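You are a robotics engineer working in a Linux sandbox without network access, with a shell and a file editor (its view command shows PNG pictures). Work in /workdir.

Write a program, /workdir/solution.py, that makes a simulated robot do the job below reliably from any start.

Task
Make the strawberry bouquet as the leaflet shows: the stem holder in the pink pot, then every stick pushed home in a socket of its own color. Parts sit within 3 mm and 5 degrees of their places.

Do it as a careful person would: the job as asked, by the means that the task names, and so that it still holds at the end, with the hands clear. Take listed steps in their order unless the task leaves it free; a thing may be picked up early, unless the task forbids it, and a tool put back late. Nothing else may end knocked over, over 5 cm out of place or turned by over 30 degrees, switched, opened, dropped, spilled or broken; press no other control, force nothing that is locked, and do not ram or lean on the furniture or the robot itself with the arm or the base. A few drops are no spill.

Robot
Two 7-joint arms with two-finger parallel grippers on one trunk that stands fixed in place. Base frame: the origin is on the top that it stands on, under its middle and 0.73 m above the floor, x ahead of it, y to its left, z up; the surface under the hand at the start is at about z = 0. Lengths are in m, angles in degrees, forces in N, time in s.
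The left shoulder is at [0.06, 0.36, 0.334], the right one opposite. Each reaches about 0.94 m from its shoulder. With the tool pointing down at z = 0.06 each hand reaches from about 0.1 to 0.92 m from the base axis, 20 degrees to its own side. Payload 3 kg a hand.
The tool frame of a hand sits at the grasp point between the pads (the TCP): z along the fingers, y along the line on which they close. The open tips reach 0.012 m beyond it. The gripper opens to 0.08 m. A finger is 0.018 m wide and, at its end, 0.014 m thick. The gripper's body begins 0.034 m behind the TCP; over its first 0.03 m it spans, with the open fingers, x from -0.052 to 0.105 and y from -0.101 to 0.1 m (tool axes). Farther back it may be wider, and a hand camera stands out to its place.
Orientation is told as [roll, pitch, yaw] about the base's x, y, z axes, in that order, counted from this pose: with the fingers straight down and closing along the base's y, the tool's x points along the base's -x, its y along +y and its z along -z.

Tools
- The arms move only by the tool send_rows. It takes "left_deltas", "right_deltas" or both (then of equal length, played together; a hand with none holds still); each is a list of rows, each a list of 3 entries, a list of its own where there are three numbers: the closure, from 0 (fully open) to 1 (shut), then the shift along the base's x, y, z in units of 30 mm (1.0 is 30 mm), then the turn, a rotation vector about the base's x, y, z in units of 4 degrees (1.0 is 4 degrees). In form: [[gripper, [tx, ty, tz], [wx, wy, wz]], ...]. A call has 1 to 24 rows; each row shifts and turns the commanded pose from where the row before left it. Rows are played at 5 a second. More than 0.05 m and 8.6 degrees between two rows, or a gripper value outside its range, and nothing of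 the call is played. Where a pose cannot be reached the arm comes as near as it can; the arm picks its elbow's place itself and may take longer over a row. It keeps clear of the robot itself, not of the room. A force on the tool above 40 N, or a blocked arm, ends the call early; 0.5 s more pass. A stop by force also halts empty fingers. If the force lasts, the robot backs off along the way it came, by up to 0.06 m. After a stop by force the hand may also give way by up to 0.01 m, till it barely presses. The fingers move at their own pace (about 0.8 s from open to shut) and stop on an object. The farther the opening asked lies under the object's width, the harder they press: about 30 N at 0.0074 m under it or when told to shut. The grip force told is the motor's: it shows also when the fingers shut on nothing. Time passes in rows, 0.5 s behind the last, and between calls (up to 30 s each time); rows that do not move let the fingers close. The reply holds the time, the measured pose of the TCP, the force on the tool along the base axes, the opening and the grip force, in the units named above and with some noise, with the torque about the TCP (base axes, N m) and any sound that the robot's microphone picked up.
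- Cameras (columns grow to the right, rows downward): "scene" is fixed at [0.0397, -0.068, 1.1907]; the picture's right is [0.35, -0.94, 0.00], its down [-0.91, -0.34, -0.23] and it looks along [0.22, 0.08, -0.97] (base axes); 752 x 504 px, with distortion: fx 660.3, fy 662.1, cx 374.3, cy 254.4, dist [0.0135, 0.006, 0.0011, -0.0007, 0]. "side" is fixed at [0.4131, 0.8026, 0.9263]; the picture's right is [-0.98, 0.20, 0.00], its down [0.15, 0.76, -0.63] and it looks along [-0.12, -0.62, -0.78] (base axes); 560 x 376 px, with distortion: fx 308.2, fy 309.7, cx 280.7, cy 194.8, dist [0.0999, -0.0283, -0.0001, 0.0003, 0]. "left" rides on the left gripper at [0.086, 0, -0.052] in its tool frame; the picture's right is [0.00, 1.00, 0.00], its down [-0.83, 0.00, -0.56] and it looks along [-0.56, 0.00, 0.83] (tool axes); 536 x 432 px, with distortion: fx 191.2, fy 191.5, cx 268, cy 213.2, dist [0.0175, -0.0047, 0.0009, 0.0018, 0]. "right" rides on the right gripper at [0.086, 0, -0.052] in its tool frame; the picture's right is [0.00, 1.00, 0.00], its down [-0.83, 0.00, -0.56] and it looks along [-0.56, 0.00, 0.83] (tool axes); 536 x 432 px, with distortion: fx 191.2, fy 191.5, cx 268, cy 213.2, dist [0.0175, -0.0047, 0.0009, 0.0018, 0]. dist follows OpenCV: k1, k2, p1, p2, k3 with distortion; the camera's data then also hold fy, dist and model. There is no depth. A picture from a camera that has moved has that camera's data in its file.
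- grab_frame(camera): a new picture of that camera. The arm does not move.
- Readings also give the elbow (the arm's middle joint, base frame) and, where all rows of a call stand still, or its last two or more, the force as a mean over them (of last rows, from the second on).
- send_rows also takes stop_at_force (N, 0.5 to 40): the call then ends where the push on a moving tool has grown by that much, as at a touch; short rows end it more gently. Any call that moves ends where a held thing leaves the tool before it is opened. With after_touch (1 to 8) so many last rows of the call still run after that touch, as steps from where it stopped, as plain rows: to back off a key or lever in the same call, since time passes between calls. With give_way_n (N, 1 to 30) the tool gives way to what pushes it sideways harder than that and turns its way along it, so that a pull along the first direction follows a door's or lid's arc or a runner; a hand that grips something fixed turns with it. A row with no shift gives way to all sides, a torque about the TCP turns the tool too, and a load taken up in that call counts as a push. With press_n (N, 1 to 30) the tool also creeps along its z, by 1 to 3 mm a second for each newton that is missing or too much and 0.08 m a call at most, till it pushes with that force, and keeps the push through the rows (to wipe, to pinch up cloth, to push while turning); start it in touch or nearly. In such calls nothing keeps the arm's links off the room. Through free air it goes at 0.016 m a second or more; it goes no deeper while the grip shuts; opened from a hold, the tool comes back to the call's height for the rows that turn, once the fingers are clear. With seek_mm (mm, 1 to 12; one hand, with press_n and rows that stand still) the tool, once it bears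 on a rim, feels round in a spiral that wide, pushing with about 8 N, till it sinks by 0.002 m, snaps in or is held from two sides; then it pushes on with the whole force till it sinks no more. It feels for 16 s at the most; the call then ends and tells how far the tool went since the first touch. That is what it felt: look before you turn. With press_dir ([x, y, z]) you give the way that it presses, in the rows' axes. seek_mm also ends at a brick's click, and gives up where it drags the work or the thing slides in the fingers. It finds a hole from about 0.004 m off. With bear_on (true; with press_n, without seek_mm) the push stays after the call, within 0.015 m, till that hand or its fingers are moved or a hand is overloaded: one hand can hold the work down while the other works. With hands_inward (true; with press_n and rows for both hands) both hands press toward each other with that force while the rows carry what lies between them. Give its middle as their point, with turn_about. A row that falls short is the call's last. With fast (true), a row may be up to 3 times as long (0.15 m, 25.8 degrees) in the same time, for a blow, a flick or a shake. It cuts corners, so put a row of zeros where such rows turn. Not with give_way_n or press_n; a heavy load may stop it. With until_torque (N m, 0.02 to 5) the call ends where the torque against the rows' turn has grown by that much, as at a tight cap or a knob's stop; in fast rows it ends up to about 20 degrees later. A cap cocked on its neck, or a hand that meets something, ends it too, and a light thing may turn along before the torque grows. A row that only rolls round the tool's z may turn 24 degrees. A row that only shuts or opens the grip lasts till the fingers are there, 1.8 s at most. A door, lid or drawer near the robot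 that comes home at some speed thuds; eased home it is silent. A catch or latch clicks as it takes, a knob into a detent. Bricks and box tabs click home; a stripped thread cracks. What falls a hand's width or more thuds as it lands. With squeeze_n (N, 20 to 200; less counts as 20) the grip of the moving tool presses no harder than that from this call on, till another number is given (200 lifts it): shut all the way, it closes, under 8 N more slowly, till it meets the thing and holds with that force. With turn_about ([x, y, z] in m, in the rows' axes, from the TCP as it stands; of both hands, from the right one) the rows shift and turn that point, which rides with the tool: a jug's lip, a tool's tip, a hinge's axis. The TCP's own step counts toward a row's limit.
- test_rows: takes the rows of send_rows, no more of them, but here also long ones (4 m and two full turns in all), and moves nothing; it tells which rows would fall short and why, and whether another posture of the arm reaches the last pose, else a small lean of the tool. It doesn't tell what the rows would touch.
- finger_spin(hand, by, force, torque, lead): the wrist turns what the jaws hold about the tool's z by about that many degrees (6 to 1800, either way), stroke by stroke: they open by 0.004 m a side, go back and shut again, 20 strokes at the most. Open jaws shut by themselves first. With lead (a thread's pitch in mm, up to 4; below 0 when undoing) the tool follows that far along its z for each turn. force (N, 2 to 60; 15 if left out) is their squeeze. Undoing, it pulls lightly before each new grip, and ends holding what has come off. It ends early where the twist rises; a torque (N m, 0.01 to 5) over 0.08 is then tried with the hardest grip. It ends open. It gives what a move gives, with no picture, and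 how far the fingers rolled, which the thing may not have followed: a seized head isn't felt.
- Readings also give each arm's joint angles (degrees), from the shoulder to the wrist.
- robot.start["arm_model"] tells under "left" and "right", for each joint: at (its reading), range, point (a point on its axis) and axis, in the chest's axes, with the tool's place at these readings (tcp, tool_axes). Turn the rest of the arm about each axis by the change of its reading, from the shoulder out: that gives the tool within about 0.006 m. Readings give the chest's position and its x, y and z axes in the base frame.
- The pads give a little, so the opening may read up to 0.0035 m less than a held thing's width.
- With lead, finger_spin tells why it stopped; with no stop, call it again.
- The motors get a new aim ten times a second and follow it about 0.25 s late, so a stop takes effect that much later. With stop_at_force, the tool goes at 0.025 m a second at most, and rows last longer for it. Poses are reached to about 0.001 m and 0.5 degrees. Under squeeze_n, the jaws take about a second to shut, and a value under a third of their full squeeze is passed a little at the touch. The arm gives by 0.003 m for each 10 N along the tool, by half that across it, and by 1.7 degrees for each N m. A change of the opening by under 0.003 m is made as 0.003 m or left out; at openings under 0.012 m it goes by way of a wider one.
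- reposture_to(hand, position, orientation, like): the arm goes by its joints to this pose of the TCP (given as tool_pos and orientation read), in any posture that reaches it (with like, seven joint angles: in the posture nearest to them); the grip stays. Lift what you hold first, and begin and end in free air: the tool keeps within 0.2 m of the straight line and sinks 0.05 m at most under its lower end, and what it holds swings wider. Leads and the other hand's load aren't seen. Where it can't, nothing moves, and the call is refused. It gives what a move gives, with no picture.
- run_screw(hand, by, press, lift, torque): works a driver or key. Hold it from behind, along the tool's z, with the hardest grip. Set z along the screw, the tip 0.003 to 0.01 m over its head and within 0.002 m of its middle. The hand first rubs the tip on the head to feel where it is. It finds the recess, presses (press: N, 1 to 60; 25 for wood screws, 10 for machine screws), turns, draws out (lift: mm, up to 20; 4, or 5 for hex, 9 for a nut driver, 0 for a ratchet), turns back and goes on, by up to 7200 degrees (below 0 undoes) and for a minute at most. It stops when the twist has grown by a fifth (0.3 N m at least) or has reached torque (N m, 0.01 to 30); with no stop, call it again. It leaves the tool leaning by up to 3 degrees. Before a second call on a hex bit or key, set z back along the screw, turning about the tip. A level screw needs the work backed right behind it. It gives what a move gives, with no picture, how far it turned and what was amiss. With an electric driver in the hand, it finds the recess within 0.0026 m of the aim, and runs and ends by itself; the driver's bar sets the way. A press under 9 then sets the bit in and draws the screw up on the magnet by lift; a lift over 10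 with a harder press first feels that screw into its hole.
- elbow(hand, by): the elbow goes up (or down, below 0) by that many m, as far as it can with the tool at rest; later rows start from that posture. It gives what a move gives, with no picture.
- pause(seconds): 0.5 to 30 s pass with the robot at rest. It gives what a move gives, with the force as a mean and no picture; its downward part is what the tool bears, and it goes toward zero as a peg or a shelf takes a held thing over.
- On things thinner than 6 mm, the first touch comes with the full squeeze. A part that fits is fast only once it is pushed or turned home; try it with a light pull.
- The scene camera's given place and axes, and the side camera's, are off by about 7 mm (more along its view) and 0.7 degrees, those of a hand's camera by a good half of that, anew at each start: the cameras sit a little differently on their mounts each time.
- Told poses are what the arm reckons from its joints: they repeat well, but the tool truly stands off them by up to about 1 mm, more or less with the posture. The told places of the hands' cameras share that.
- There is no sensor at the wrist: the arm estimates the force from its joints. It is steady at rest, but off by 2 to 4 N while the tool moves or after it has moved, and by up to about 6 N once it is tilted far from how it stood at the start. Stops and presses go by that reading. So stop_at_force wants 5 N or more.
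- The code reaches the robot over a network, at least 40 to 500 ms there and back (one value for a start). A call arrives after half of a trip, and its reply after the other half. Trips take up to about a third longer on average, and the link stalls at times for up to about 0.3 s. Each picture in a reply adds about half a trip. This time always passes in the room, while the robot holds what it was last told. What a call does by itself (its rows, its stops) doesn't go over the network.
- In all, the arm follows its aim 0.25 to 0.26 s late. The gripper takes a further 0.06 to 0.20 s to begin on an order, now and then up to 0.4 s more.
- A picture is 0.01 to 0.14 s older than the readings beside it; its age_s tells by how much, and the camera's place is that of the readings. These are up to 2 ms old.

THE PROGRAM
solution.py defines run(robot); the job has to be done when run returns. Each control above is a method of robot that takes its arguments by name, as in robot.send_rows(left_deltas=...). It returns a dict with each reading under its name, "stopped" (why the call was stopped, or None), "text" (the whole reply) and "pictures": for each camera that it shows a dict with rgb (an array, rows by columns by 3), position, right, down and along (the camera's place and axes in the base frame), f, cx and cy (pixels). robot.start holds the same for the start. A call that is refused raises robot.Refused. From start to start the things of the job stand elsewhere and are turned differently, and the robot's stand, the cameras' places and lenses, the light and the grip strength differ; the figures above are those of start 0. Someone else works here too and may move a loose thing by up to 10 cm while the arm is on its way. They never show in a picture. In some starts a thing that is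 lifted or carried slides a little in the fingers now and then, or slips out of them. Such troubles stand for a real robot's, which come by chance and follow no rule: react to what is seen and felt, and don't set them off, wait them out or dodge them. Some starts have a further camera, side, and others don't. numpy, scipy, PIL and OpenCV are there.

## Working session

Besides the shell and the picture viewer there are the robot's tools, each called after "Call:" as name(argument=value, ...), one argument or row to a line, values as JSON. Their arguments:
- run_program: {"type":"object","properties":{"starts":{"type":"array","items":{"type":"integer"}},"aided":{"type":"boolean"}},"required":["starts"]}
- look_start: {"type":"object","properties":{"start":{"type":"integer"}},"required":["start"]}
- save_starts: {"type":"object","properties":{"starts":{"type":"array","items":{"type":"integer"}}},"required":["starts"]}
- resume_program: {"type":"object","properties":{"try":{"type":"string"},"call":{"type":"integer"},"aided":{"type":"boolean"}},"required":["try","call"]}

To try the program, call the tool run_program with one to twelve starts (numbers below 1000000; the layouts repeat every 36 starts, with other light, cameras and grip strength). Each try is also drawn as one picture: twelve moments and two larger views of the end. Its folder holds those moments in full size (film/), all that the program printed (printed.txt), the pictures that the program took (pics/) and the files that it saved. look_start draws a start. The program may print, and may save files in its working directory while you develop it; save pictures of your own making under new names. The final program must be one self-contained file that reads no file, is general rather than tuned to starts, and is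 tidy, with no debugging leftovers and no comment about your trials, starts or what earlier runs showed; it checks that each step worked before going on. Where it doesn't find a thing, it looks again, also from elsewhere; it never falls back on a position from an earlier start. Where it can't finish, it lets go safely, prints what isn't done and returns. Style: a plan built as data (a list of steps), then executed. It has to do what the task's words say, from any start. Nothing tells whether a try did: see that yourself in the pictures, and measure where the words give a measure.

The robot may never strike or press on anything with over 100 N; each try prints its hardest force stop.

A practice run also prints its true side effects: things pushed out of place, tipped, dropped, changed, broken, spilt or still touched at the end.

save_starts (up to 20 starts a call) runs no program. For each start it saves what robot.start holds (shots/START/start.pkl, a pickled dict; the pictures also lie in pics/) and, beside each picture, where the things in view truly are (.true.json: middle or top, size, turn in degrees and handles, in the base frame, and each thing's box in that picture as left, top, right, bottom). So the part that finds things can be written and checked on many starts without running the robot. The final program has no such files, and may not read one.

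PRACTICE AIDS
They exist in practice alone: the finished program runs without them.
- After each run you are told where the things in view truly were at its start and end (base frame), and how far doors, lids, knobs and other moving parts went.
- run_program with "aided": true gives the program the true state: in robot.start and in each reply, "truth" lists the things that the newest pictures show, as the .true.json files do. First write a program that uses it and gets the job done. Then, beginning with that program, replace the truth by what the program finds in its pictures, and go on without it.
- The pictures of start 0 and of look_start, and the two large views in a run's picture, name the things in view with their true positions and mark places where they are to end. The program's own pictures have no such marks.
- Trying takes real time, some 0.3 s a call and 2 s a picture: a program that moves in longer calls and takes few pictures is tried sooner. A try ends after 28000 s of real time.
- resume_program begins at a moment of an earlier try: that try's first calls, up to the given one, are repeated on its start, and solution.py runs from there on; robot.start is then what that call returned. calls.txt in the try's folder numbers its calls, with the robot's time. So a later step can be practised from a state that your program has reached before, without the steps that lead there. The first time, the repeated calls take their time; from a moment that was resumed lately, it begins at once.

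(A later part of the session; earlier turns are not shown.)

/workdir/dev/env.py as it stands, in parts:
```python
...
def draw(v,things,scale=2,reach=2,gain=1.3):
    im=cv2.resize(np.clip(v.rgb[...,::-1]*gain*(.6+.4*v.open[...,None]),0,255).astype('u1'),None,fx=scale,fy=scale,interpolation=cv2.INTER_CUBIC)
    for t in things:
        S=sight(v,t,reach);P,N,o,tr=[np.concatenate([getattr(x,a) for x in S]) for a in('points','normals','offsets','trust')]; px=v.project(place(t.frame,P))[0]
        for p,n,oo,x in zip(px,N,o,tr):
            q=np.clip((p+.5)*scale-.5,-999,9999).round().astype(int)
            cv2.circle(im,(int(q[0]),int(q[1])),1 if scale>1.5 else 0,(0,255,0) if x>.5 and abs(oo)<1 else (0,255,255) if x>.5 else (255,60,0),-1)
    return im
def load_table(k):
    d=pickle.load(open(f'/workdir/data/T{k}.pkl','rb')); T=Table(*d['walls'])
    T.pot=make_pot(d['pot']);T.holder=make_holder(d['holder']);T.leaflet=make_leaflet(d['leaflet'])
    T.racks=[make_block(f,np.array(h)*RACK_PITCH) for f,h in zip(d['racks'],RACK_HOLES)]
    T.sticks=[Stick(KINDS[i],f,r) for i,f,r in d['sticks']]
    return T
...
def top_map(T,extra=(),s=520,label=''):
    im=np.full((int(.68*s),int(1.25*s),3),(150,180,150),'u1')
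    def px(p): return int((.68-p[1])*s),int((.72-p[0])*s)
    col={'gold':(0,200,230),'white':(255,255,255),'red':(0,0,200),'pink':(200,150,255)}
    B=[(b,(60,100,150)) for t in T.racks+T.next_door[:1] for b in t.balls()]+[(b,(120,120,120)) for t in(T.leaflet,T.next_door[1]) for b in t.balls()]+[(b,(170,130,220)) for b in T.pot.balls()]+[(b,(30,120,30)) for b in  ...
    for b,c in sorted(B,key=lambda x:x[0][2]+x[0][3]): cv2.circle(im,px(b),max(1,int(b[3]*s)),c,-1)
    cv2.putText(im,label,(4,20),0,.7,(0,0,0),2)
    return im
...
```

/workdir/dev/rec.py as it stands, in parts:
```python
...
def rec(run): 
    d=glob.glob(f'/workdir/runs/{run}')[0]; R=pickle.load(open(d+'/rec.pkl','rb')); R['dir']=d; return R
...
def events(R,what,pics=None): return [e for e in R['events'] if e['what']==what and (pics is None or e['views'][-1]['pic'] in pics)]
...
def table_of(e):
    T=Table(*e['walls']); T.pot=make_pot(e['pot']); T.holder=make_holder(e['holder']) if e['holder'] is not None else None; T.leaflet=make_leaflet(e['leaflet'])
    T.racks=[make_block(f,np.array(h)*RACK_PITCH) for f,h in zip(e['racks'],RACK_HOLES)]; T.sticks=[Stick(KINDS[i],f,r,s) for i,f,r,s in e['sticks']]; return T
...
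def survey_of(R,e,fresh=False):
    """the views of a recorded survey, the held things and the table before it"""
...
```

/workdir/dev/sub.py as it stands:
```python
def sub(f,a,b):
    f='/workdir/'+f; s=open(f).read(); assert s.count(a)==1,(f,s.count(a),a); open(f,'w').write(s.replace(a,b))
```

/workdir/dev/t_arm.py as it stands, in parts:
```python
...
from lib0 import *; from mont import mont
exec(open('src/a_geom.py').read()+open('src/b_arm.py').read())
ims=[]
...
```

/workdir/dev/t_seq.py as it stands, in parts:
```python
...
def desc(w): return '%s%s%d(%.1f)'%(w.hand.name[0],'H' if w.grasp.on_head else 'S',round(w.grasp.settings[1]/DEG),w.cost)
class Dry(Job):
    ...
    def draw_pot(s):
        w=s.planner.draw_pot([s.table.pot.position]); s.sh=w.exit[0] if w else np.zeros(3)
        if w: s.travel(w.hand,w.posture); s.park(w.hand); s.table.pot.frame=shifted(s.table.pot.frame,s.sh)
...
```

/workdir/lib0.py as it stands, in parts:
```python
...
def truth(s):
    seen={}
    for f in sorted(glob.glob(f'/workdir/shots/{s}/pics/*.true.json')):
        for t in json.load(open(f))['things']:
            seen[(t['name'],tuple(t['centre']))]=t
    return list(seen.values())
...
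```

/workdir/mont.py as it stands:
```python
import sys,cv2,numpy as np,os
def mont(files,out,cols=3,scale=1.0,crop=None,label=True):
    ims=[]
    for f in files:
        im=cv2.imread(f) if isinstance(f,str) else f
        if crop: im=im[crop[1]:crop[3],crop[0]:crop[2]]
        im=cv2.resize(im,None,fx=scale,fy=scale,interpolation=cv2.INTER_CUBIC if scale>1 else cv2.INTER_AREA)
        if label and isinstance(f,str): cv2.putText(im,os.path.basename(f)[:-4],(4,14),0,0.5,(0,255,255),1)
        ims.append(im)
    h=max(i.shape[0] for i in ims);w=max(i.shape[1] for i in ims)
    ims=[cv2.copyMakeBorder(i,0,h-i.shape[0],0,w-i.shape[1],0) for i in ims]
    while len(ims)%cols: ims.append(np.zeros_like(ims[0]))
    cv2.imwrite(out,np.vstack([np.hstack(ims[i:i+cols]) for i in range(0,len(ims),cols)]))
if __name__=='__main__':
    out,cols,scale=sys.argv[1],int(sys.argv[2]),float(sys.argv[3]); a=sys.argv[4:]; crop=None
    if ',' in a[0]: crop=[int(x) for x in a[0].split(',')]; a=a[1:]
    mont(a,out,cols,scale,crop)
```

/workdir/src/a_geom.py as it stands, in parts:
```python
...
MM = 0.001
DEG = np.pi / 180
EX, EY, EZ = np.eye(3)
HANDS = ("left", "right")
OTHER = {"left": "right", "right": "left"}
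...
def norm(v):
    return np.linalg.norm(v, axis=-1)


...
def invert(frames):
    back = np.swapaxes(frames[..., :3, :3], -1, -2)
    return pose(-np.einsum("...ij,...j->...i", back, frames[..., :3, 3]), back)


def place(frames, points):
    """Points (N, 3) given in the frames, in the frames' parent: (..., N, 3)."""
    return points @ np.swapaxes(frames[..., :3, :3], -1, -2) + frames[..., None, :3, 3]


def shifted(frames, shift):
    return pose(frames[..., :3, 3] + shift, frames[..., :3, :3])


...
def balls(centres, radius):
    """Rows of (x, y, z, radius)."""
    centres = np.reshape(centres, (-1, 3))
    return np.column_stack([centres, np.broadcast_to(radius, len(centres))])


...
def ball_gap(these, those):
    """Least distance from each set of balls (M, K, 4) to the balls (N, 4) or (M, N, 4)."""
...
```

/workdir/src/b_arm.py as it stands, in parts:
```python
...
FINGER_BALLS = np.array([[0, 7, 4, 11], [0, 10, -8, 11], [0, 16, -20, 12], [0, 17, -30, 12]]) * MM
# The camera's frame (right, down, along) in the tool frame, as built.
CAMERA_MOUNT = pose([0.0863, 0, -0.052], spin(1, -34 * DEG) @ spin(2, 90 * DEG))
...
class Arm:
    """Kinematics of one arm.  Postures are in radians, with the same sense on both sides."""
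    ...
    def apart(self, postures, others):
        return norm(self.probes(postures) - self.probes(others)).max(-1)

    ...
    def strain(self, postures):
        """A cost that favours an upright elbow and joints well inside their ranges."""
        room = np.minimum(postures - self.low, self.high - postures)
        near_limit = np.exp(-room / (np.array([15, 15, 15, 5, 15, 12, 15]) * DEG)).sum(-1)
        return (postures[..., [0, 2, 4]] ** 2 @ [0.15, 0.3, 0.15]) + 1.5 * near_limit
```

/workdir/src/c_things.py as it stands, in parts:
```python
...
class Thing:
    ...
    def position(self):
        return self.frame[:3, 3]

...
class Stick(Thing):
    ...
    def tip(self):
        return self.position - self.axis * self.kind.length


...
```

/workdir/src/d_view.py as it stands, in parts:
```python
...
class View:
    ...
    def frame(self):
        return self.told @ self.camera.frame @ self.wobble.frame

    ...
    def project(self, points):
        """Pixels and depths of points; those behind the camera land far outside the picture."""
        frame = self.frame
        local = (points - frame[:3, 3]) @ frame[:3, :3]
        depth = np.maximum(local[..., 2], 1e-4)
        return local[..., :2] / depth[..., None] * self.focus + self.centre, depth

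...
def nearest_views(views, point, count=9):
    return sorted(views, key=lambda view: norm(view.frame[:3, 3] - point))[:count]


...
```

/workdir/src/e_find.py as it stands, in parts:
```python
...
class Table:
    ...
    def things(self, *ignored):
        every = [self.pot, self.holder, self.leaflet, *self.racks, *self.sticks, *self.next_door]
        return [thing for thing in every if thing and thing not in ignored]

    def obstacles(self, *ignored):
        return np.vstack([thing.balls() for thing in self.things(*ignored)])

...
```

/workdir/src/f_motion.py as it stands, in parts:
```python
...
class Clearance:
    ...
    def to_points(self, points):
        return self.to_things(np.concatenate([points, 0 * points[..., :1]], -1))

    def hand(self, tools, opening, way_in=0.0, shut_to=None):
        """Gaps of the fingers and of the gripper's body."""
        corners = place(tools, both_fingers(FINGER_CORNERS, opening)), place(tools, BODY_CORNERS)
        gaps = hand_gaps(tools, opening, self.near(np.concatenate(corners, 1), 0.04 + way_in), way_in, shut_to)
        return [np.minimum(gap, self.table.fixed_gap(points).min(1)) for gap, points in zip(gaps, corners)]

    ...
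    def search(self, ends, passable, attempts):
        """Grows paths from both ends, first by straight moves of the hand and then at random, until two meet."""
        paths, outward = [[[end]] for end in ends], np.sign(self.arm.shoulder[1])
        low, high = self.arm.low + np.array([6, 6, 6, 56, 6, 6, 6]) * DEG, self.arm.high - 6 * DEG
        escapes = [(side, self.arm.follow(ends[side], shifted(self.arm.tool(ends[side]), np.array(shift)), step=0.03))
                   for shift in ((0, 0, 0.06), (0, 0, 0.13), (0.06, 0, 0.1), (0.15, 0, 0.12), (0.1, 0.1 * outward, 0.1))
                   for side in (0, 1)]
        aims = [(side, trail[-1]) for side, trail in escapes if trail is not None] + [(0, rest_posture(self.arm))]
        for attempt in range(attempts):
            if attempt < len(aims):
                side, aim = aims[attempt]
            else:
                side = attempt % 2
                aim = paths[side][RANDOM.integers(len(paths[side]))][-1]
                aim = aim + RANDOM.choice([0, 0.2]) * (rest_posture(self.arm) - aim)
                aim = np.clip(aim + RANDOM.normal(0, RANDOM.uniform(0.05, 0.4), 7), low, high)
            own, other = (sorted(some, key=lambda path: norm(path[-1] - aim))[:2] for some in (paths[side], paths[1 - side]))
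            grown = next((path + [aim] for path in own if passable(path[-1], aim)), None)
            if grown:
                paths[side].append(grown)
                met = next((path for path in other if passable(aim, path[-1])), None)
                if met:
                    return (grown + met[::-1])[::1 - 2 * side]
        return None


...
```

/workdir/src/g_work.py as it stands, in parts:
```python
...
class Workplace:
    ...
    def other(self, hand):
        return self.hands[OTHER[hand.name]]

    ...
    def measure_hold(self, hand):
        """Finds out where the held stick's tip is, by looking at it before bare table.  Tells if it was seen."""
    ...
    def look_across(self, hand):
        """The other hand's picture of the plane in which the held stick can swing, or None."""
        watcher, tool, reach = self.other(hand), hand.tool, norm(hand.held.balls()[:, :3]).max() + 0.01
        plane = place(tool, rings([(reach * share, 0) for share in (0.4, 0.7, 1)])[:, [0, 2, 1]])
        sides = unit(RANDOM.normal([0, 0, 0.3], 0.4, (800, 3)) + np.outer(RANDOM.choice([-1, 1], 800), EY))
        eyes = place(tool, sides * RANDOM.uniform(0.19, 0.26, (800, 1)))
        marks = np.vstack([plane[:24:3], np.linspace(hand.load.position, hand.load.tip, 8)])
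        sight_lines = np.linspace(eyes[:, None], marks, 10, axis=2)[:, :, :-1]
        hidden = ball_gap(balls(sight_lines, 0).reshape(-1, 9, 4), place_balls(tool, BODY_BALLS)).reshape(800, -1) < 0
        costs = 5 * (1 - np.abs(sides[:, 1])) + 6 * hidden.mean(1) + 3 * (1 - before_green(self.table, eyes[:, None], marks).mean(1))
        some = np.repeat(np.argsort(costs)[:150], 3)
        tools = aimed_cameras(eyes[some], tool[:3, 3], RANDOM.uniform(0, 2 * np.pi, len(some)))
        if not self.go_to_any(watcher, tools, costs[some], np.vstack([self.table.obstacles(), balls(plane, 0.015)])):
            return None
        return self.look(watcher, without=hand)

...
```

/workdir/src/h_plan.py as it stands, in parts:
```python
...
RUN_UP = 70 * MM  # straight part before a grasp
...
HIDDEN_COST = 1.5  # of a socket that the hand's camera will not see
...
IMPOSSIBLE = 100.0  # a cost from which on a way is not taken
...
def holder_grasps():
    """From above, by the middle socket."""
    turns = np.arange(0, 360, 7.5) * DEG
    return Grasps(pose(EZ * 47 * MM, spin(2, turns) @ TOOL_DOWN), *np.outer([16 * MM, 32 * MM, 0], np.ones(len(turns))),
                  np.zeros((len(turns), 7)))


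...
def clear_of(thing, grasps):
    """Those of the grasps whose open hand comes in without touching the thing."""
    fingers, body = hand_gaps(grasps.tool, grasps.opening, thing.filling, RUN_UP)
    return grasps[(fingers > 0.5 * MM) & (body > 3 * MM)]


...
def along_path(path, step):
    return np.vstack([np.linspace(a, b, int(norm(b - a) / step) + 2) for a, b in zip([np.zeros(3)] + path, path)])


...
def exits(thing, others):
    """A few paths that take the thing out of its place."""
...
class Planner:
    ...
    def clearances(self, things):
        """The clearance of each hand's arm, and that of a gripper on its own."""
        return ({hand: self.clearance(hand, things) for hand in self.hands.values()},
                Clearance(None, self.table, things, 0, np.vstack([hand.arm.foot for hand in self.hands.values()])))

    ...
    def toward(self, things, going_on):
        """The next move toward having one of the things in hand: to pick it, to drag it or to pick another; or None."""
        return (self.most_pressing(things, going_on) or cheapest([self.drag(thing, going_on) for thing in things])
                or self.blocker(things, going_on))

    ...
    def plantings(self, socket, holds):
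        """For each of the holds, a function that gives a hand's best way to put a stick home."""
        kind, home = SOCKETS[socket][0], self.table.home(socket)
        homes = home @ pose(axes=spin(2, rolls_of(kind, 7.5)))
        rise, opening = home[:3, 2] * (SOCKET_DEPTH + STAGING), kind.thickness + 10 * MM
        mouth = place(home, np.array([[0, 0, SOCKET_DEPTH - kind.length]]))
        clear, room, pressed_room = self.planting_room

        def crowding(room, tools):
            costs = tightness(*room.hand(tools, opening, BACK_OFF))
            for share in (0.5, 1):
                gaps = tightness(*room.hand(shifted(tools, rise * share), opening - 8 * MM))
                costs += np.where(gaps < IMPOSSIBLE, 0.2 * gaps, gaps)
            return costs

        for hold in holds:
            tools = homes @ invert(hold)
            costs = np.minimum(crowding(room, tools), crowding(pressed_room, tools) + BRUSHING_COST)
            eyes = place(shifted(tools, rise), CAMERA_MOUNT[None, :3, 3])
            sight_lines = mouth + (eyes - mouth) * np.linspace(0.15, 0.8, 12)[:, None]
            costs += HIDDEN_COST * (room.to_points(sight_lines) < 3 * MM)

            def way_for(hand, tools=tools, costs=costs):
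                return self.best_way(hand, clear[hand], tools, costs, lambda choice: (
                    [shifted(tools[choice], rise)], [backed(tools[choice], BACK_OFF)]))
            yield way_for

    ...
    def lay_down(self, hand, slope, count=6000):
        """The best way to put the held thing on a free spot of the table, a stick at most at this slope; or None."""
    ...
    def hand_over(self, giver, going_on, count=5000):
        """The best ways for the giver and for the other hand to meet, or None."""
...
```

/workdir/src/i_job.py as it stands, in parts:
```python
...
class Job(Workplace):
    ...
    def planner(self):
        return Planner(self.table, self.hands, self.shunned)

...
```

```bash
cd /workdir && cat > dev/t_post2.py <<'E'
exec(open('/workdir/dev/rec.py').read())
rows=[]
for run in sys.argv[1:]:
    if not os.path.exists(f'/workdir/runs/{run}/rec.pkl'): continue
    R=rec(run); arms={h:Arm(h,R['start']) for h in HANDS}; prev=R['start']; n=0
    ref={}
    for e in R['events']:
        if e['what']=='stop' and 'refused' in e['text'] and e['call']=='reposture_to': ref.setdefault(e['calls'],[]).append(e['args'])
    for i,(c,kw,rep) in enumerate(R['calls']):
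        for a in ref.get(i,[]):
            h=a['hand']; o=OTHER[h]; rows.append((2,h=='left',*np.array(a['like'])*arms[h].sense,*np.array(prev[h+'_joint angles'])*arms[h].sense,*np.array(prev[o+'_joint angles'])*arms[o].sense,0))
        if c=='grab_frame': continue
        if c=='reposture_to' and not rep['stopped']:
            h=kw['hand']; o=OTHER[h]; a=arms[h]; q=np.array(rep[h+'_joint angles'])*a.sense; like=np.array(kw['like'])*a.sense
            d=a.apart(q*DEG,like*DEG); rows.append((int(d>.02),h=='left',*like,*np.array(prev[h+'_joint angles'])*a.sense,*np.array(prev[o+'_joint angles'])*arms[o].sense,d))
        prev=rep
rows=np.array(rows,float); np.save('data/repost.npy',rows)
print(np.bincount(rows[:,0].astype(int)))
for lo in range(-80,-20,5):
    s=(rows[:,3]>=lo)&(rows[:,3]<lo+5); print(lo,np.bincount(rows[s,0].astype(int),minlength=3))
for r in rows[rows[:,0]>0]: print(int(r[0]),'LR'[1-int(r[1])],r[2:9].round().astype(int),r[9:16].round().astype(int),'%.2f'%r[-1])
E
python3 dev/t_post2.py $(ls runs | grep '^03[145]') | cut -c1-110 | head -120
```

```text
[9720   17   45]
-80 [5 0 1]
-75 [3 1 1]
-70 [6 0 3]
-65 [6 0 1]
-60 [9 3 1]
-55 [31  4  3]
-50 [42  1  4]
-45 [78  0  0]
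-40 [125   0   2]
-35 [218   0   4]
-30 [386   0   4]
-25 [587   0   1]
2 L [-29 -55   0 135 -14  32 112] [-44 -13   0 153 -40  10 156] 0.00
2 R [  85  -46   -9  168 -146  -11   -3] [ 68 -32 -18 143 -97  22   0] 0.00
2 R [  46  -29   10  157 -104   -6  -38] [ 39 -33   1 155 -51   7 -63] 0.00
2 R [  26  -34    2  168 -154  -18  -10] [ 35 -39 -10 137 -84  -5 -67] 0.00
2 L [-51  -3 -15 134 -58 -14 -31] [-31 -25 -16 142 -17  42 -31] 0.00
1 R [ -14   48   81  153  -95   79 -196] [  16   50   68   88  -76   70 -166] 0.02
1 L [ 20 -59 -31 114 -40  94 187] [-24 -27  11 140 -55  69 167] 0.13
2 L [ 18 -54 -62 161 117 -20 169] [ 21 -45 -34 148  94  16 132] 0.00
2 R [  30  -39   49  168 -124  -19   28] [ 43  -2  32 130 -64  14  23] 0.00
2 R [  21  -49   70  162 -149  -20   27] [ 22 -33  47 160 -69  -5  35] 0.00
2 R [ 47 -26   0 161  39  12  79] [ 60 -32 -18 159 120  31 105] 0.00
2 R [ 21 -48  43 150 -72  38  -6] [  13  -40   43  153 -138  -20  -69] 0.00
2 R [  0 -56  51 157 -73  17 -57] [  13  -40   43  153 -138  -20  -69] 0.00
2 R [ 39 -50  18 160 -81  30 -26] [  13  -40   43  153 -138  -20  -69] 0.00
2 R [  45  -10    0  157  -61   10 -153] [  13  -40   43  153 -138  -20  -69] 0.00
2 R [  48  -33   17  154  -71   15 -131] [  13  -40   43  153 -138  -20  -69] 0.00
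2 R [  14  -37   47  159  -80   -7 -130] [  13  -40   43  153 -138  -20  -69] 0.00
2 R [  20  -49   52  158 -123    1  -81] [ 33 -29   2 154 -89  24 -79] 0.00
1 L [-66 -48  54  63 -54  83  59] [-61 -22  28  78 -27  84  42] 0.06
2 R [ 81 -67 -78 170 110 -17 -16] [ 71 -33 -45 144  73  14  -9] 0.00
1 L [  22   87 -103  153  109  109 -101] [  15   82 -108  138  144  134  -88] 0.02
1 L [  22   87  -91  154  119  104 -104] [  23   83 -103  153  107  105 -102] 0.02
1 L [  21   86  -81  153  127  100 -107] [  22   83  -91  154  117  100 -106] 0.02
1 L [ 25  59 -78 150  58  97 -77] [  24   82  -89  152  118   98 -103] 0.02
2 R [ 53   1  17 133  39  29   2] [ 52   4  11 128 120   3  47] 0.00
2 R [ 53  -3  12 139  32  13 -32] [ 52   4  11 128 120   3  47] 0.00
2 R [ 34  -4  35 137  39  18 -17] [ 52   4  11 128 120   3  47] 0.00
1 L [-74 -56  64  80   1  91  57] [-67 -46  22  83  29  53  68] 0.05
1 L [-125   34  144  116   95    8  134] [-72  15 110  99  54  42  78] 0.02
2 L [-66   8  30 126  22  23  58] [-131   29   96  126  118   -2  152] 0.00
2 L [-47   4 -21 125 -97  -5  15] [-19 -28 -26 153 -62  43 -80] 0.00
2 R [-18  -7  39 145  25  51 -81] [-73  13  91 136 -17  47 -11] 0.00
2 L [-23   8 -23 125   7  34  48] [-28  -2 -18 141  27 -18  88] 0.00
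2 R [ -85   37   61  159 -131  -13    3] [ -61   17   62  148 -101   24  -63] 0.00
2 R [-70  25  57 147 -92 -13   8] [-29  10  35 130 -62  40 -44] 0.00
2 R [-32  44  72 115  67  95 -19] [ 22  26  65  90  44 124 -72] 0.00
1 L [-79 -54  61  69  25  88  64] [-61 -28  59  81  10  91  38] 0.10
1 R [  88   42  -50  113   48   72 -176] [  88   33  -50  114   39   74 -170] 0.02
2 R [ -59  -13   59  129 -124    2   24] [-16 -18  42 139 -32  18  46] 0.00
1 L [-86 -53  49 125 -72  80 -74] [-79 -41  48 156 -76  27 -80] 0.09
2 L [-45 -67   9 136 -61  54  45] [-76 -13  23 117 -32  50 -26] 0.00
2 R [ 82 -67 -79 168 113 -19 -19] [ 71 -31 -48 139  80  13   0] 0.00
2 R [ -77  -24   63  130 -115   -7   17] [ -9  -1  38 127 -30   5 -58] 0.00
1 R [ -95    9  102  158   82   16 -117] [-51 -12  50 146  56  16 -93] 0.02
2 R [ -87   45  135  139   96  -15 -138] [-128   85  121  169  100   -3 -161] 0.00
2 R [-99  53 111 160  91 -19 -36] [-86  26 124 150  59 -18 -46] 0.00
2 R [ 77  -5 -27 165 -15 107  41] [ 90 -10 -26 149 -47 104  45] 0.00
2 L [  -2  -63    1  141    1   64 -113] [-13 -20 -27 159 -44  22 -93] 0.00
1 R [ 95 -50   7 118 -14  92  50] [ 53 -11  34 156 -75  97  49] 0.12
2 R [ 44 -72  -4 125  29  88   2] [ 44  -4 -42  92   1  95   4] 0.00
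1 R [ 16 -73  38 142 -28  83  79] [ 44  -4 -42  92   1  95   4] 0.24
2 L [  5  12 -91 114  -3  95  44] [  6 -12 -84 140   8  72  17] 0.00
1 L [-59 -60 -16 125  33  43 -80] [-55 -32  22 108  17  70 -35] 0.10
2 R [  7 -35  59 138 -81  52  -8] [   6  -51   70  150 -139    7  -72] 0.00
2 R [  17  -76  101  162 -148  -20  -94] [ -23  -15   87  158 -150  -12 -174] 0.00
2 R [  14  -12   52  153  -75    6 -160] [ -23  -15   87  158 -150  -12 -174] 0.00
2 R [  -8    9   66  152 -132   -6 -110] [ -23  -15   87  158 -150  -12 -174] 0.00
2 R [  17  -25   45  152  -83   13 -160] [  -1  -23   82  159 -153   -6 -171] 0.00
2 R [  16  -28   43  151  -89   17 -165] [  17  -29   62  157 -158  -18 -168] 0.00
2 R [  23  -30   40  154  -90   -1 -158] [  17  -29   62  157 -158  -18 -168] 0.00
2 R [  6  23 -16 130 -32  63  -6] [ 46  -4 -44  92   0  95   5] 0.00
1 R [-24 -54  42 158  98  90  70] [ -4 -30  24 136  78  95  -8] 0.02
```

```bash
cd /workdir && sed -n '/across#178/,/PICK.*pink/p' runs/035_start148/log.txt | cut -c1-170 | grep -v "see#.* pot " | head -30; cat dev/t_seq.py; ls data | head -80 | tr '\n' ' '; grep -h "red.*set \[0,[56]0\|set \[0,-[23]0" runs/03[145]*/log.txt | grep red | awk '{print $2,$7}' | cut -d, -f1,2 | sort | uniq -c
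```

```text
1340     across#178 red  ev 0.53 [.36,.87,.67] d [-0.5,0.9,-0.8] 0deg eye [-.1,.22,.01] true ?
1349     see#179 red  ev 0.75 [.74,.77,.55] d [-1.0,1.0,0.0] 0deg true ?
1349   TAKE left red [.411,-.037,.382] set [55,-90,60,0,2,0,9] cost 4.7 exit None call 716
1357     shut 2.7 of 4.0 grips 20.2 18.2
1379     across#180 red  ev 0.72 [.73,.7,.93] d [-0.1,-1.2,3.4] 0deg eye [.14,.16,-.02] true ?
1391     see#181 red  ev 0.63 [.7,.5,.86] d [-1.0,0.1,1.1] 1deg true ?
1391   TAKE right red [.463,.05,.275] set [0,-30,180,0,4,0,8] cost 2.5 exit None call 735
1399     shut 11.4 of 11.4 grips 19.5 17.9
1410     hold#182 was 0.73 ev 0.78 [.77,.79,.63] at [-0.7,-0.1,5.8] tip [-70.9,-0.1,129.2] true ? dtip [0.1,-0.1,-0.3] TIP
1410   INSERT right 6 cost 0.0 call 744
1421     hold#183 was 0.70 ev 0.75 [.73,.79,.69] dtip [-0.6,0.8,-0.3] 
1421     see#183 holder  ev 0.38 [] d [0.2,-0.1,0.1] 0deg err [-0.4,-1.1,-0.4]
1424     hold#184 was 0.72 ev 0.57 [.55,.6,.82] dtip [9.6,-1.8,3.9] 
1424     see#184 holder  ev 0.40 [] d [0.2,0.1,0.1] 0deg err [0.0,-0.5,-0.5]
1424     off [0.0,-0.4,5.7] ang 0.2
1428     touch short 8.6
1434     stands#185 True ev 0.59 [.64,.5,.85] lean 1.9 roll 6.2 true ?
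1440     REGRIP 11.4
1445     stands#186 True ev 0.57 [.6,.5,.89] lean 0.6 roll 0.2 true ?
1445   PICK left pink [.324,.222,.092] set [0,-20,330,0,4,0,8] cost 0.6 exit 1 call 761
exec(open('/workdir/dev/env.py').read())
# plays the whole plan on the fitted models, with perfect execution
def desc(w): return '%s%s%d(%.1f)'%(w.hand.name[0],'H' if w.grasp.on_head else 'S',round(w.grasp.settings[1]/DEG),w.cost)
class Dry(Job):
    def __init__(s,k):
        s.table=load_table(k); s.hands=fake_hands(k); s.shunned=[]; s.out=[]; s.route_fail=0; s.views={}
    def survey(s): pass
    def clearance(s,hand,things=None):
        o=s.other(hand); b=o.arm.balls(o.posture,o.opening)
        if o.held: b=np.vstack([b,place_balls(o.arm.tool(o.posture),o.held.balls())])
        return Clearance(hand.arm,s.table,s.table.obstacles() if things is None else things,hand.opening,b,hand.held and hand.held.balls())
    def travel(s,hand,posture,things=None):
        if np.abs(hand.posture-posture).max()<.01: return
        r=s.clearance(hand,things).route(hand.posture,posture)
        if r is None: s.out.append('NOROUTE')
        elif len(r)>3: s.out.append('~%d'%len(r))
        hand.posture=posture
    def go(s,hand,*goals):
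        t=hand.arm.follow(hand.posture,*goals)
        if t is None: s.out.append('NOFOLLOW'); i,q=hand.arm.solve(goals[-1]); hand.posture=q[np.argmin(norm(q-hand.posture))]
        else: hand.posture=t[-1]
    def take(s,w,thing):
        w.hand.held=Stick(thing.kind,invert(w.grasp.tool)) if thing.kind else make_holder(invert(w.grasp.tool)); w.hand.opening=float(w.grasp.width)
    def pick(s,w):
        s.park(s.other(w.hand)); w.hand.opening=min(w.hand.opening,float(w.grasp.opening)); s.travel(w.hand,w.posture); s.go(w.hand,w.tool,*shifted(w.tool,np.array(w.exit)))
        s.take(w,w.thing); s.table.remove(w.thing); s.out.append('| '+(w.thing.kind.colour[0] if w.thing.kind else 'holder')+':'+desc(w)+'*'*(len(w.exit)>1))
    def hand_over(s,giver,going_on):
        ws=s.planner.hand_over(giver,going_on)
        if not ws: raise Setback('no meeting')
        t=s.other(giver); s.park(t); s.travel(giver,ws[0].posture); s.travel(t,ws[1].posture); s.go(t,ws[1].tool); s.take(ws[1],giver.held); giver.held=None; giver.opening+=.014
        s.go(giver,backed(ws[0].tool)); s.park(giver); s.out.append('>'+desc(ws[1]))
    def insert(s,w):
        h=w.hand; s.park(s.other(h)); out=s.table.home(w.socket)[:3,2]; hi=s.farther(h,w.posture,out*.03); s.travel(h,w.posture if hi is None else hi); s.go(h,w.tool,backed(w.tool,BACK_OFF))
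        s.table.sticks.append(Stick(h.held.kind,w.tool@h.held.frame,socket=w.socket)); h.held=None; h.opening+=.01; s.out.append('%d(%.1f)%s'%(w.socket,w.cost,'_'*(hi is None))); return True
    def drag(s,w):
        s.park(s.other(w.hand)); w.hand.opening=float(w.grasp.opening); s.travel(w.hand,w.posture); e=shifted(w.tool,w.exit[0]); s.go(w.hand,w.tool,e,backed(e)); s.park(w.hand)
        w.thing.frame=shifted(w.thing.frame,w.exit[0]); s.out.append('DRAG%s%s(%.1f)'%(w.thing.kind.colour,np.round(w.exit[0][:2],2),w.cost))
    def measure_hold(s,h): pass
    def unload(s,h):
        w=s.planner.lay_down(h)
        if not w and h.held.kind: s.hand_over(h,for_laying_down); h=s.other(h); w=s.planner.lay_down(h)
        if not w: raise Setback('NOLAY')
        s.park(s.other(h))
        s.travel(h,w.posture); s.table.sticks.append(Stick(h.held.kind,w.tool@h.held.frame)); s.out.append('LAY%s(%.1f)'%(np.round(w.tool[:2,3],2),w.cost)); h.held=None; return True
    def seat_holder(s):
        h=s.fetch(lambda:[s.table.holder],anyhow); w=s.planner.seat(h); s.travel(h,w.posture)
        s.table.holder=make_holder(w.tool@h.held.frame); h.held=None
    def draw_pot(s):
        w=s.planner.draw_pot([s.table.pot.position]); s.sh=w.exit[0] if w else np.zeros(3)
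        if w: s.travel(w.hand,w.posture); s.park(w.hand); s.table.pot.frame=shifted(s.table.pot.frame,s.sh)
if __name__=='__main__':
  for k in map(int,sys.argv[1:]):
    j=Dry(k); t=time.time()
    for step in PLAN:
        try:
            if step.due(j.table): step.carry_out(j)
        except Setback as e:
            j.out.append('!!! '+str(e))
            for h in j.hands.values(): h.held=None
        except Exception as e: import traceback; print(k,traceback.format_exc()[-500:]); break
    import re
    open(f'/tmp/seq{k}.txt','w').write(' '.join(j.out)); o=' '.join(j.out); c=[float(x) for x in re.findall(r'\((-?[\d.]+)\)',o)]
    print(k,'%.0fs'%(time.time()-t),'shift',(j.sh[:2]*1e3).round(),'handovers',o.count('>'),'lays',o.count('LAY'),'drags',o.count('DRAG'),'noroute',o.count('NOROUTE'),'nofollow',o.count('NOFOLLOW'),'worst',sorted(c)[-3:],[x for x in j.out if '!!!' in x],flush=True)
0.pkl 1.pkl 10.pkl 11.pkl 12.pkl 13.pkl 14.pkl 15.pkl 16.pkl 17.pkl 18.pkl 19.pkl 2.pkl 20.pkl 21.pkl 22.pkl 23.pkl 24.pkl 3.pkl 4.pkl 5.pkl 6.pkl 7.pkl 8.pkl 9.pkl T0.pkl T1.pkl T10.pkl T11.pkl T12.pkl T13.pkl T14.pkl T15.pkl T16.pkl T17.pkl T18.pkl T19.pkl T2.pkl T20.pkl T21.pkl T22.pkl T23.pkl T24.pkl T25.pkl T26.pkl T27.pkl T28.pkl T29.pkl T3.pkl T30.pkl T31.pkl T32.pkl T33.pkl T34.pkl T35.pkl T4.pkl T5.pkl T6.pkl T7.pkl T8.pkl T9.pkl repost.npy       3 PICK [0,-20
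      4 PICK [0,-30
      1 PICK [0,60
      7 TAKE [0,-20
      5 TAKE [0,-30
      5 TAKE [0,50
      4 TAKE [0,60
```

```bash
cd /workdir && cat > dev/e1.py <<'E'
exec(open('dev/sub.py').read())
sub('src/h_plan.py','''            costs += HIDDEN_COST * (room.to_points(sight_lines) < 3 * MM)
''','''            _, down, along = place(invert(CAMERA_MOUNT) @ hold, -EZ[None] * kind.length)[0]  # the tip has to be in the picture
            costs += HIDDEN_COST * (room.to_points(sight_lines) < 3 * MM) + IMPOSSIBLE * (-down > 1.07 * along)
''')
sub('src/b_arm.py','''        return (postures[..., [0, 2, 4]] ** 2 @ [0.15, 0.3, 0.15]) + 1.5 * near_limit
''','''        leaning_back = np.exp(np.minimum((LEAN_BACK - postures[..., 1]) / (7 * DEG), 3))
        return postures[..., [0, 2, 4]] ** 2 @ [0.15, 0.3, 0.15] + 1.5 * near_limit + 0.7 * leaning_back
''')
sub('src/b_arm.py','''# The camera's frame (right, down''','''LEAN_BACK = -45 * DEG  # with the upper arm farther back, the robot may pick another posture than the one asked for
# The camera's frame (right, down''')
sub('src/f_motion.py','''self.arm.high - 6 * DEG
        escapes''','''self.arm.high - 6 * DEG
        low[1] = LEAN_BACK
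        escapes''')
sub('src/g_work.py','''        some = np.repeat(np.argsort(costs)[:150], 3)
''','''        costs += 4 * (norm(eyes - (watcher.tool @ CAMERA_MOUNT)[:3, 3]) < 0.12)  # a second look is from elsewhere
        some = np.repeat(np.argsort(costs)[:150], 3)
''')
sub('dev/t_seq.py','''    def measure_hold(s,h): pass
    def unload(s,h):
        w=s.planner.lay_down(h)
        if not w and h.held.kind: s.hand_over(h,for_laying_down); h=s.other(h); w=s.planner.lay_down(h)
''','''    def measure_hold(s,h): h.measured=0; return True
    def unload(s):
        h=s.loaded; w=s.planner.lay_down(h,12*DEG)
        if not w and h.held.kind: s.hand_over(h,for_laying_down); h=s.other(h); w=s.planner.lay_down(h,12*DEG)
''')
sub('dev/t_seq.py','''w.hand.opening=float(w.grasp.width)
    def pick''','''w.hand.opening=float(w.grasp.width); w.hand.measured=0; w.hand.on_head=bool(w.grasp.on_head); s.attempts=0
    def pick''')
sub('dev/t_seq.py','s.route_fail=0;','s.route_fail=0; s.attempts=0;')
E
python3 dev/e1.py && bash build.sh dev/hook.py && grep -n "def fake_hands" -A8 dev/env.py; (timeout 560 bash dev/par.sh dev/t_seq.py $(seq 0 17) | cut -c1-200)
```

```text
2740 solution.py
58:def fake_hands(k):
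59-    st=load(k); return {h:FH(h,st) for h in HANDS}
0 36s shift [0. 0.] handovers 5 lays 0 drags 0 noroute 0 nofollow 0 worst [5.4, 6.7, 9.9] []
2 2s shift [30. 30.] handovers 0 lays 0 drags 0 noroute 0 nofollow 0 worst [] ['!!! the next thing is out of reach']
1 44s shift [0. 0.] handovers 7 lays 0 drags 0 noroute 0 nofollow 0 worst [5.3, 6.8, 6.9] []
3 50s shift [0. 0.] handovers 5 lays 0 drags 0 noroute 0 nofollow 0 worst [6.1, 9.2, 9.4] []
4 51s shift [0. 0.] handovers 10 lays 1 drags 0 noroute 0 nofollow 0 worst [7.2, 7.2, 7.7] []
5 42s shift [37. 21.] handovers 7 lays 0 drags 0 noroute 0 nofollow 0 worst [5.5, 11.3, 23.1] []
6 57s shift [0. 0.] handovers 9 lays 0 drags 0 noroute 0 nofollow 0 worst [6.8, 7.4, 8.1] []
7             ~~~~~~~~~^^^^^^^^^^^^^^^^^^^^^^
    return _wrapfunc(a, 'argmin', axis=axis, out=out, **kwds)
    return bound(*args, **kwds)
ValueError: attempt to get argmin of an empty sequence

7 42s shift [0. 0.] handovers 5 lays 0 drags 0 noroute 0 nofollow 1 worst [7.4, 8.2, 8.4] []
8 55s shift [29. -8.] handovers 7 lays 0 drags 0 noroute 1 nofollow 0 worst [7.2, 8.8, 11.9] []
9 48s shift [ 22. -37.] handovers 8 lays 0 drags 0 noroute 0 nofollow 0 worst [7.0, 8.9, 10.2] []
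10 46s shift [ 8. 29.] handovers 7 lays 1 drags 0 noroute 0 nofollow 0 worst [5.2, 5.6, 7.8] []
11 66s shift [0. 0.] handovers 6 lays 0 drags 0 noroute 0 nofollow 0 worst [7.4, 7.4, 10.1] []
12 48s shift [0. 0.] handovers 6 lays 0 drags 0 noroute 0 nofollow 0 worst [5.9, 6.0, 7.9] ['!!! the next thing is not in sight']
13 50s shift [0. 0.] handovers 7 lays 0 drags 0 noroute 0 nofollow 0 worst [6.7, 7.4, 9.3] []
14 48s shift [0. 0.] handovers 9 lays 1 drags 0 noroute 0 nofollow 0 worst [6.6, 7.3, 12.3] []
16 45s shift [0. 0.] handovers 7 lays 0 drags 0 noroute 0 nofollow 0 worst [6.8, 8.8, 9.7] []
15 62s shift [0. 0.] handovers 9 lays 0 drags 0 noroute 0 nofollow 0 worst [6.5, 7.5, 11.5] []
17 38s shift [0. 0.] handovers 6 lays 0 drags 0 noroute 0 nofollow 0 worst [6.8, 6.8, 8.3] []
```

```bash
cd /workdir && cat /tmp/seq7.txt; echo; cat > dev/t1.py <<'E'
__name__='x'
exec(open('/workdir/dev/t_seq.py').read())
j=Dry(2); T=j.table; print(len(load_table(12).sticks))
print(T.pot.position,T.holder.position,[ (s.kind.colour,s.position.round(3),s.tip.round(3)) for s in T.sticks if not s.standing and ball_gap(s.balls()[None],T.holder.balls())[0]<.03])
print(len(exits(T.holder,T.things(T.holder))), j.planner.pick(T.holder,anyhow) is not None)
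j.draw_pot(); print(T.pot.position, ball_gap(T.pot.balls()[None],T.holder.balls()), [(s.kind.colour,ball_gap(s.balls()[None],T.pot.balls())) for s in T.sticks if not s.standing])
print(len(exits(T.holder,T.things(T.holder))), j.planner.pick(T.holder,anyhow) is not None)
cv2.imwrite('v/a.png',top_map(T))
E
python3 dev/t1.py; grep -v "see#\|hold#" runs/034_start146/log.txt | head -20 | cut -c1-150
```

```text
| holder:lH0(0.1) | g:lH10(0.7) 0(0.1) | w:lH0(0.7) 2(0.1) | w:lH-30(0.9) 3(0.0) | w:rS92(5.5) >lH-10(0.9) 4(0.1) | w:lS-77(8.2) >rH-30(3.8) 1(0.0) | r:lH10(0.7) 7(0.0) | r:rS88(6.7)* >lH0(1.0) 8(0.0) | r:lS90(7.4) >rH-10(1.2) 6(0.0) | r:lS91(8.4) >rH0(1.5) 5(0.1) | p:rH-10(0.7) 11(0.1) | p:rH-10(1.2) 9(0.3) | p:rH-10(0.9) 10(0.3) | p:rH-30(1.1) 16(0.4) | p:rH-30(1.1) 15(0.4) | p:lH-20(1.2) ~4 14(0.3) | p:rH0(2.1) NOFOLLOW
16
[ 0.286 -0.135 -0.   ] [0.443 0.03  0.   ] [('pink', array([0.385, 0.056, 0.018]), array([0.467, 0.045, 0.038]))]
4 False
[ 0.317 -0.104 -0.   ] [0.07] [('white', array([0.105])), ('pink', array([0.382])), ('pink', array([0.297])), ('pink', array([0.015])), ('red', array([0.116])), ('pink', array([0.107])), ('pink', array([0.161])), ('white', array([0.061])), ('white', array([0.144])), ('pink', array([0.097]))]
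4 False
66 SURVEY pics 1-14 sticks 17 loose 10 planted 0 seated False
66 DRAW right [.286,-.135,.0] by [.03,.03,.0] at [.041,.045,.066] cost 0.3 call 40
93     shut 7.1 of 7.0 grips 0.0 21.0
162 SURVEY pics 16-29 sticks 17 loose 10 planted 0 seated False
162   PICK right holder [.444,.029,.0] set [0,0,0,0,0,0,0] cost 0.6 exit 2 call 88
188     shut 13.6 of 16.0 grips 0.0 20.7
200   SET DOWN [.317,-.102,.097] call 99
206     touch short 6.5
211   PICK left gold [.329,-.39,.12] set [0,-20,225,0,4,0,8] cost 1.4 exit 1 call 104
238     shut 31.6 of 35.0 grips 20.8 0.0
245   INSERT left 0 cost 0.0 call 117
253     off [-0.8,0.0,4.7] ang 0.1
257     touch short 7.0
263     stands#37 True ev 0.60 [.65,.5,.9] lean 1.5  
263   PICK right white [.273,-.453,.12] set [0,50,165,0,4,0,5] cost 1.8 exit 1 call 126
288     shut 32.6 of 35.0 grips 0.1 20.6
296   INSERT right 2 cost 0.1 call 138
308     off [0.0,-0.1,4.1] ang 0.7
312     touch short 6.1
318     stands#42 False ev 0.15 [.09,.26,.81] lean 2.9  
```

```bash
cd /workdir && cat > dev/t1.py <<'E'
__name__='x'
exec(open('/workdir/dev/t_seq.py').read()); exec(open('/workdir/dev/rec.py').read().split('\n',1)[1])
j=Dry(2); R=rec('034_start146'); T2=table_of(events(R,'survey')[0])
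print([ (x['name'],x['centre'],x['tilt']) for x in truth(2) if 'pink s' in x['name'] and abs(x['centre'][0]-.43)<.05 and abs(x['centre'][1]-.05)<.05], [x['centre'] for x in truth(2) if 'holder' in x['name']])
for T in (j.table,T2):
    j.table=T; P=j.planner; h=T.holder
    st=[s for s in T.sticks if not s.standing and ball_gap(s.balls()[None],T.holder.balls())[0]<.03][0]
    print(h.position,st.position-h.position,st.tip-h.position, ball_gap(st.balls()[None],T.holder.balls()))
    g=holder_grasps(); print(len(clear_of(h,g).cost)); g=clear_of(h,g); clear,room=P.clearances(T.obstacles(h)); tools=h.frame@g.tool
    f,b=room.hand(tools,g.opening,RUN_UP,g.width); print(f.max(),b[np.argmax(f)]); paths=exits(h,T.things(h)); print(paths)
    for p in paths: print([round(float(room.hand(shifted(tools[c],along_path(p,8*MM)),g.width[c])[0].min()*1e3),1) for c in np.argsort(-f)[:6]])
    w=P.pick(st,anyhow); print('pick stick',w and desc(w), len(exits(st,T.things(st)))); w=P.toward([h],anyhow); print(w and (w.thing.kind,w.cost))
E
python3 dev/t1.py
```

```text
[('pink strawberry skewer', [0.389, 0.083, 0.012], 81)] [[0.443, 0.029, 0.028]]
[0.443 0.03  0.   ] [-0.059  0.026  0.018] [0.024 0.015 0.038] [-0.008]
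12
0.0071802776679396624 -0.004185209989547731
[[array([ 0.02 , -0.003,  0.02 ]), array([ 0.02 , -0.003,  0.11 ])], [array([-0.003, -0.02 ,  0.02 ]), array([-0.003, -0.02 ,  0.11 ])], [array([0.016, 0.012, 0.02 ]), array([0.016, 0.012, 0.11 ])], [array([ 0.012, -0.016,  0.02 ]), array([ 0.012, -0.016,  0.11 ])]]
[7.2, 7.2, 6.1, 6.1, 4.9, 4.9]
[7.2, 7.2, 6.1, 6.1, 4.9, 4.9]
[4.4, 4.4, 5.9, 5.9, 2.1, 2.1]
[7.2, 7.2, 6.1, 6.1, 4.9, 4.9]
pick stick None 0
None
[0.443 0.029 0.   ] [-0.062  0.019  0.016] [-0.    -0.036  0.037] [-0.006]
12
0.009504592455923557 -0.005075070083141328
[[array([ 0.012, -0.016,  0.02 ]), array([ 0.012, -0.016,  0.11 ])], [array([0.007, 0.044, 0.007]), array([0.007, 0.044, 0.11 ])], [array([0.013, 0.079, 0.012]), array([0.013, 0.079, 0.11 ])]]
[10.3, 10.3, 8.5, 8.5, 6.8, 6.8]
[10.3, 10.3, 8.5, 8.5, 6.8, 6.8]
[10.3, 10.3, 8.5, 8.5, 6.8, 6.8]
pick stick None 0
None
```

```bash
cd /workdir && cat > dev/t1.py <<'E'
__name__='x'
exec(open('/workdir/dev/t_seq.py').read()); exec(open('/workdir/dev/rec.py').read().split('\n',1)[1])
j=Dry(2); R=rec('034_start146'); S=events(R,'survey')
ims=[]
for T in (j.table,table_of(S[0]),table_of(S[1])):
    j.table=T; P=j.planner; h=T.holder
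    st=[s for s in T.sticks if not s.standing and ball_gap(s.balls()[None],T.holder.balls())[0]<.03][0]
    print(st.position-h.position,st.tip-h.position, np.degrees(np.arctan2(h.frame[1,0],h.frame[0,0])))
    g=clear_of(h,holder_grasps()); clear,room=P.clearances(T.obstacles(h)); tools=h.frame@g.tool
    f,b=room.hand(tools,g.opening,RUN_UP,g.width); print(np.degrees(np.arctan2(tools[:,1,0],tools[:,0,0])).round()); print((f*1e3).round()); print((b*1e3).round())
    w=P.pick(h,anyhow); print(w and w.cost)
V,_=survey_of(R,S[0]); T=table_of(S[0])
for v in nearest_views(V,T.holder.position,3):
    im=draw(v,[s for s in T.sticks if not s.standing],4); c=v.project(T.holder.position[None])[0][0].clip(90,[440,340]).astype(int); ims.append(im[(c[1]-90)*4:(c[1]+90)*4,(c[0]-90)*4:(c[0]+90)*4])
mont(ims,'v/a.png',3,.7)
E
python3 dev/t1.py
```

```text
[-0.059  0.026  0.018] [0.024 0.015 0.038] -9.68252269010811
[ 170.  178. -107. -100.  -92.  -17.  -10.   -2.   73.   80.   88.  163.]
[-2. -2.  6.  7.  5. -2. -2. -2.  6.  7.  5. -2.]
[-11. -11.  -5.  -4.  -5.  10.   9.   9.  -5.  -4.  -5. -11.]
None
[-0.062  0.019  0.016] [-0.    -0.036  0.037] -9.538165763204306
[ 170.  178. -107. -100.  -92.  -17.  -10.   -2.   73.   80.   88.  163.]
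[-2. -2. 10.  7.  6. -2. -2. -2. 10.  7.  6. -2.]
[-11. -12.  -5.  -4.  -5.  10.   9.   9.  -5.  -4.  -5. -12.]
None
[-0.062  0.027  0.017] [-0.037  0.108  0.004] -9.584076148856608
[ 170.  178. -107. -100.  -92.  -17.  -10.   -2.   73.   80.   88.  163.]
[35. 35. 24. 24. 24. 35. 35. 35. 24. 24. 24. 35.]
[-11. -12.  -5.  -4.  -5.  10.   9.  10.  -5.  -4.  -5. -12.]
0.6446200511715721
```

View /workdir/v/a.png

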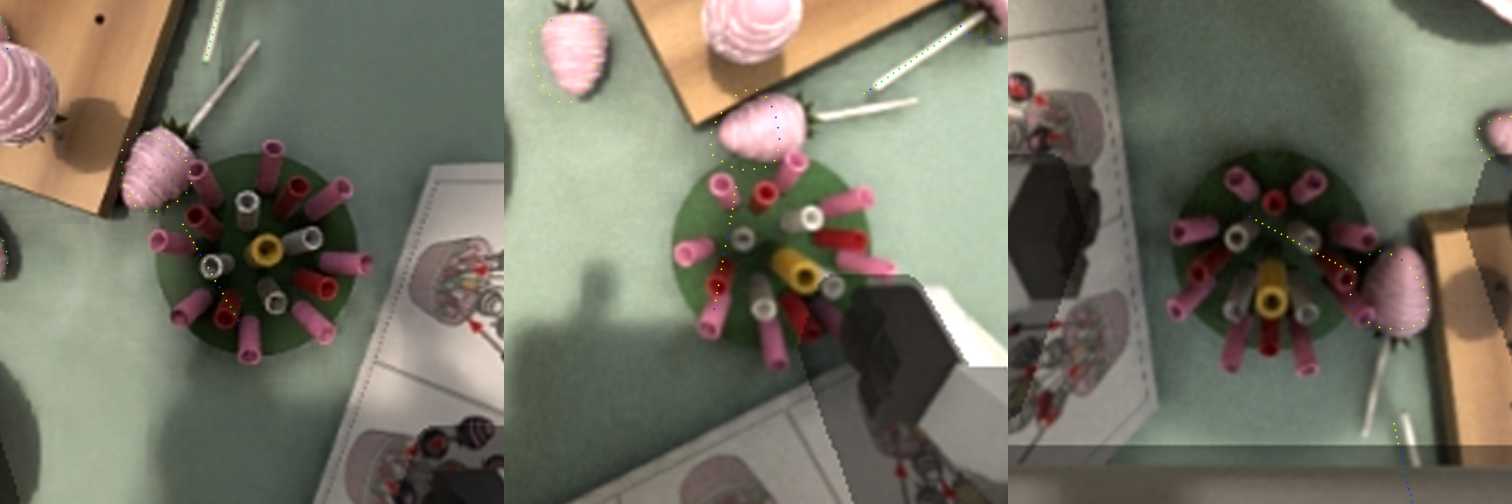

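```bash
cd /workdir && ls dev; sed -n 30,70p dev/env.py | cut -c1-220; cat lib0.py | grep -n "def truth" -A8
```

```text
aim.py
all_find.sh
calls.py
cl.py
col.py
col2.py
drift.py
e1.py
env.py
ex4.py
ex5.py
fake.py
fake0.py
h_drag.py
heads.py
hold.py
holds.py
hook.py
maps.py
mount.py
only_pot.py
p.py
par.sh
rec.py
refus.py
refused.py
replay.py
rolls.py
savetab.py
sb.py
shapecal.py
show.py
sub.py
survey0.py
survey1.py
t1.py
t_angle.py
t_arm.py
t_ev.py
t_final.py
t_find.py
t_first.py
t_hold.py
t_marg.py
t_meet.py
t_mem.py
t_pick.py
t_plant.py
t_plant2.py
t_post.py
t_post2.py
t_pot.py
t_self.py
t_seq.py
t_sock.py
t_sock2.py
t_sock3.py
t_surv.py
t_turn.py
t_walls.py
t_why.py
why.py
def draw(v,things,scale=2,reach=2,gain=1.3):
    im=cv2.resize(np.clip(v.rgb[...,::-1]*gain*(.6+.4*v.open[...,None]),0,255).astype('u1'),None,fx=scale,fy=scale,interpolation=cv2.INTER_CUBIC)
    for t in things:
        S=sight(v,t,reach);P,N,o,tr=[np.concatenate([getattr(x,a) for x in S]) for a in('points','normals','offsets','trust')]; px=v.project(place(t.frame,P))[0]
        for p,n,oo,x in zip(px,N,o,tr):
            q=np.clip((p+.5)*scale-.5,-999,9999).round().astype(int)
            cv2.circle(im,(int(q[0]),int(q[1])),1 if scale>1.5 else 0,(0,255,0) if x>.5 and abs(oo)<1 else (0,255,255) if x>.5 else (255,60,0),-1)
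    return im
def load_table(k):
    d=pickle.load(open(f'/workdir/data/T{k}.pkl','rb')); T=Table(*d['walls'])
    T.pot=make_pot(d['pot']);T.holder=make_holder(d['holder']);T.leaflet=make_leaflet(d['leaflet'])
    T.racks=[make_block(f,np.array(h)*RACK_PITCH) for f,h in zip(d['racks'],RACK_HOLES)]
    T.sticks=[Stick(KINDS[i],f,r) for i,f,r in d['sticks']]
    return T
class Full:
    def __init__(s,n=9): s.n=n
    def planted(s,kind): return s.n
def top_map(T,extra=(),s=520,label=''):
    im=np.full((int(.68*s),int(1.25*s),3),(150,180,150),'u1')
    def px(p): return int((.68-p[1])*s),int((.72-p[0])*s)
    col={'gold':(0,200,230),'white':(255,255,255),'red':(0,0,200),'pink':(200,150,255)}
    B=[(b,(60,100,150)) for t in T.racks+T.next_door[:1] for b in t.balls()]+[(b,(120,120,120)) for t in(T.leaflet,T.next_door[1]) for b in t.balls()]+[(b,(170,130,220)) for b in T.pot.balls()]+[(b,(30,120,30)) for b in 
    for b,c in sorted(B,key=lambda x:x[0][2]+x[0][3]): cv2.circle(im,px(b),max(1,int(b[3]*s)),c,-1)
    cv2.putText(im,label,(4,20),0,.7,(0,0,0),2)
    return im
from lib0 import load
class FH:
    def __init__(s,name,st): s.name=name; s.arm=Arm(name,st); s.posture=rest_posture(s.arm); s.held=None; s.opening=.08
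def fake_hands(k):
    st=load(k); return {h:FH(h,st) for h in HANDS}
16:def truth(s):
17-    seen={}
18-    for f in sorted(glob.glob(f'/workdir/shots/{s}/pics/*.true.json')):
19-        for t in json.load(open(f))['things']:
20-            seen[(t['name'],tuple(t['centre']))]=t
21-    return list(seen.values())
22-def loadpic(fn):
23-    p=json.load(open(fn.replace('.png','.json')))
24-    for k in ('position','right','down','along','dist'): p[k]=np.array(p[k],float)
```

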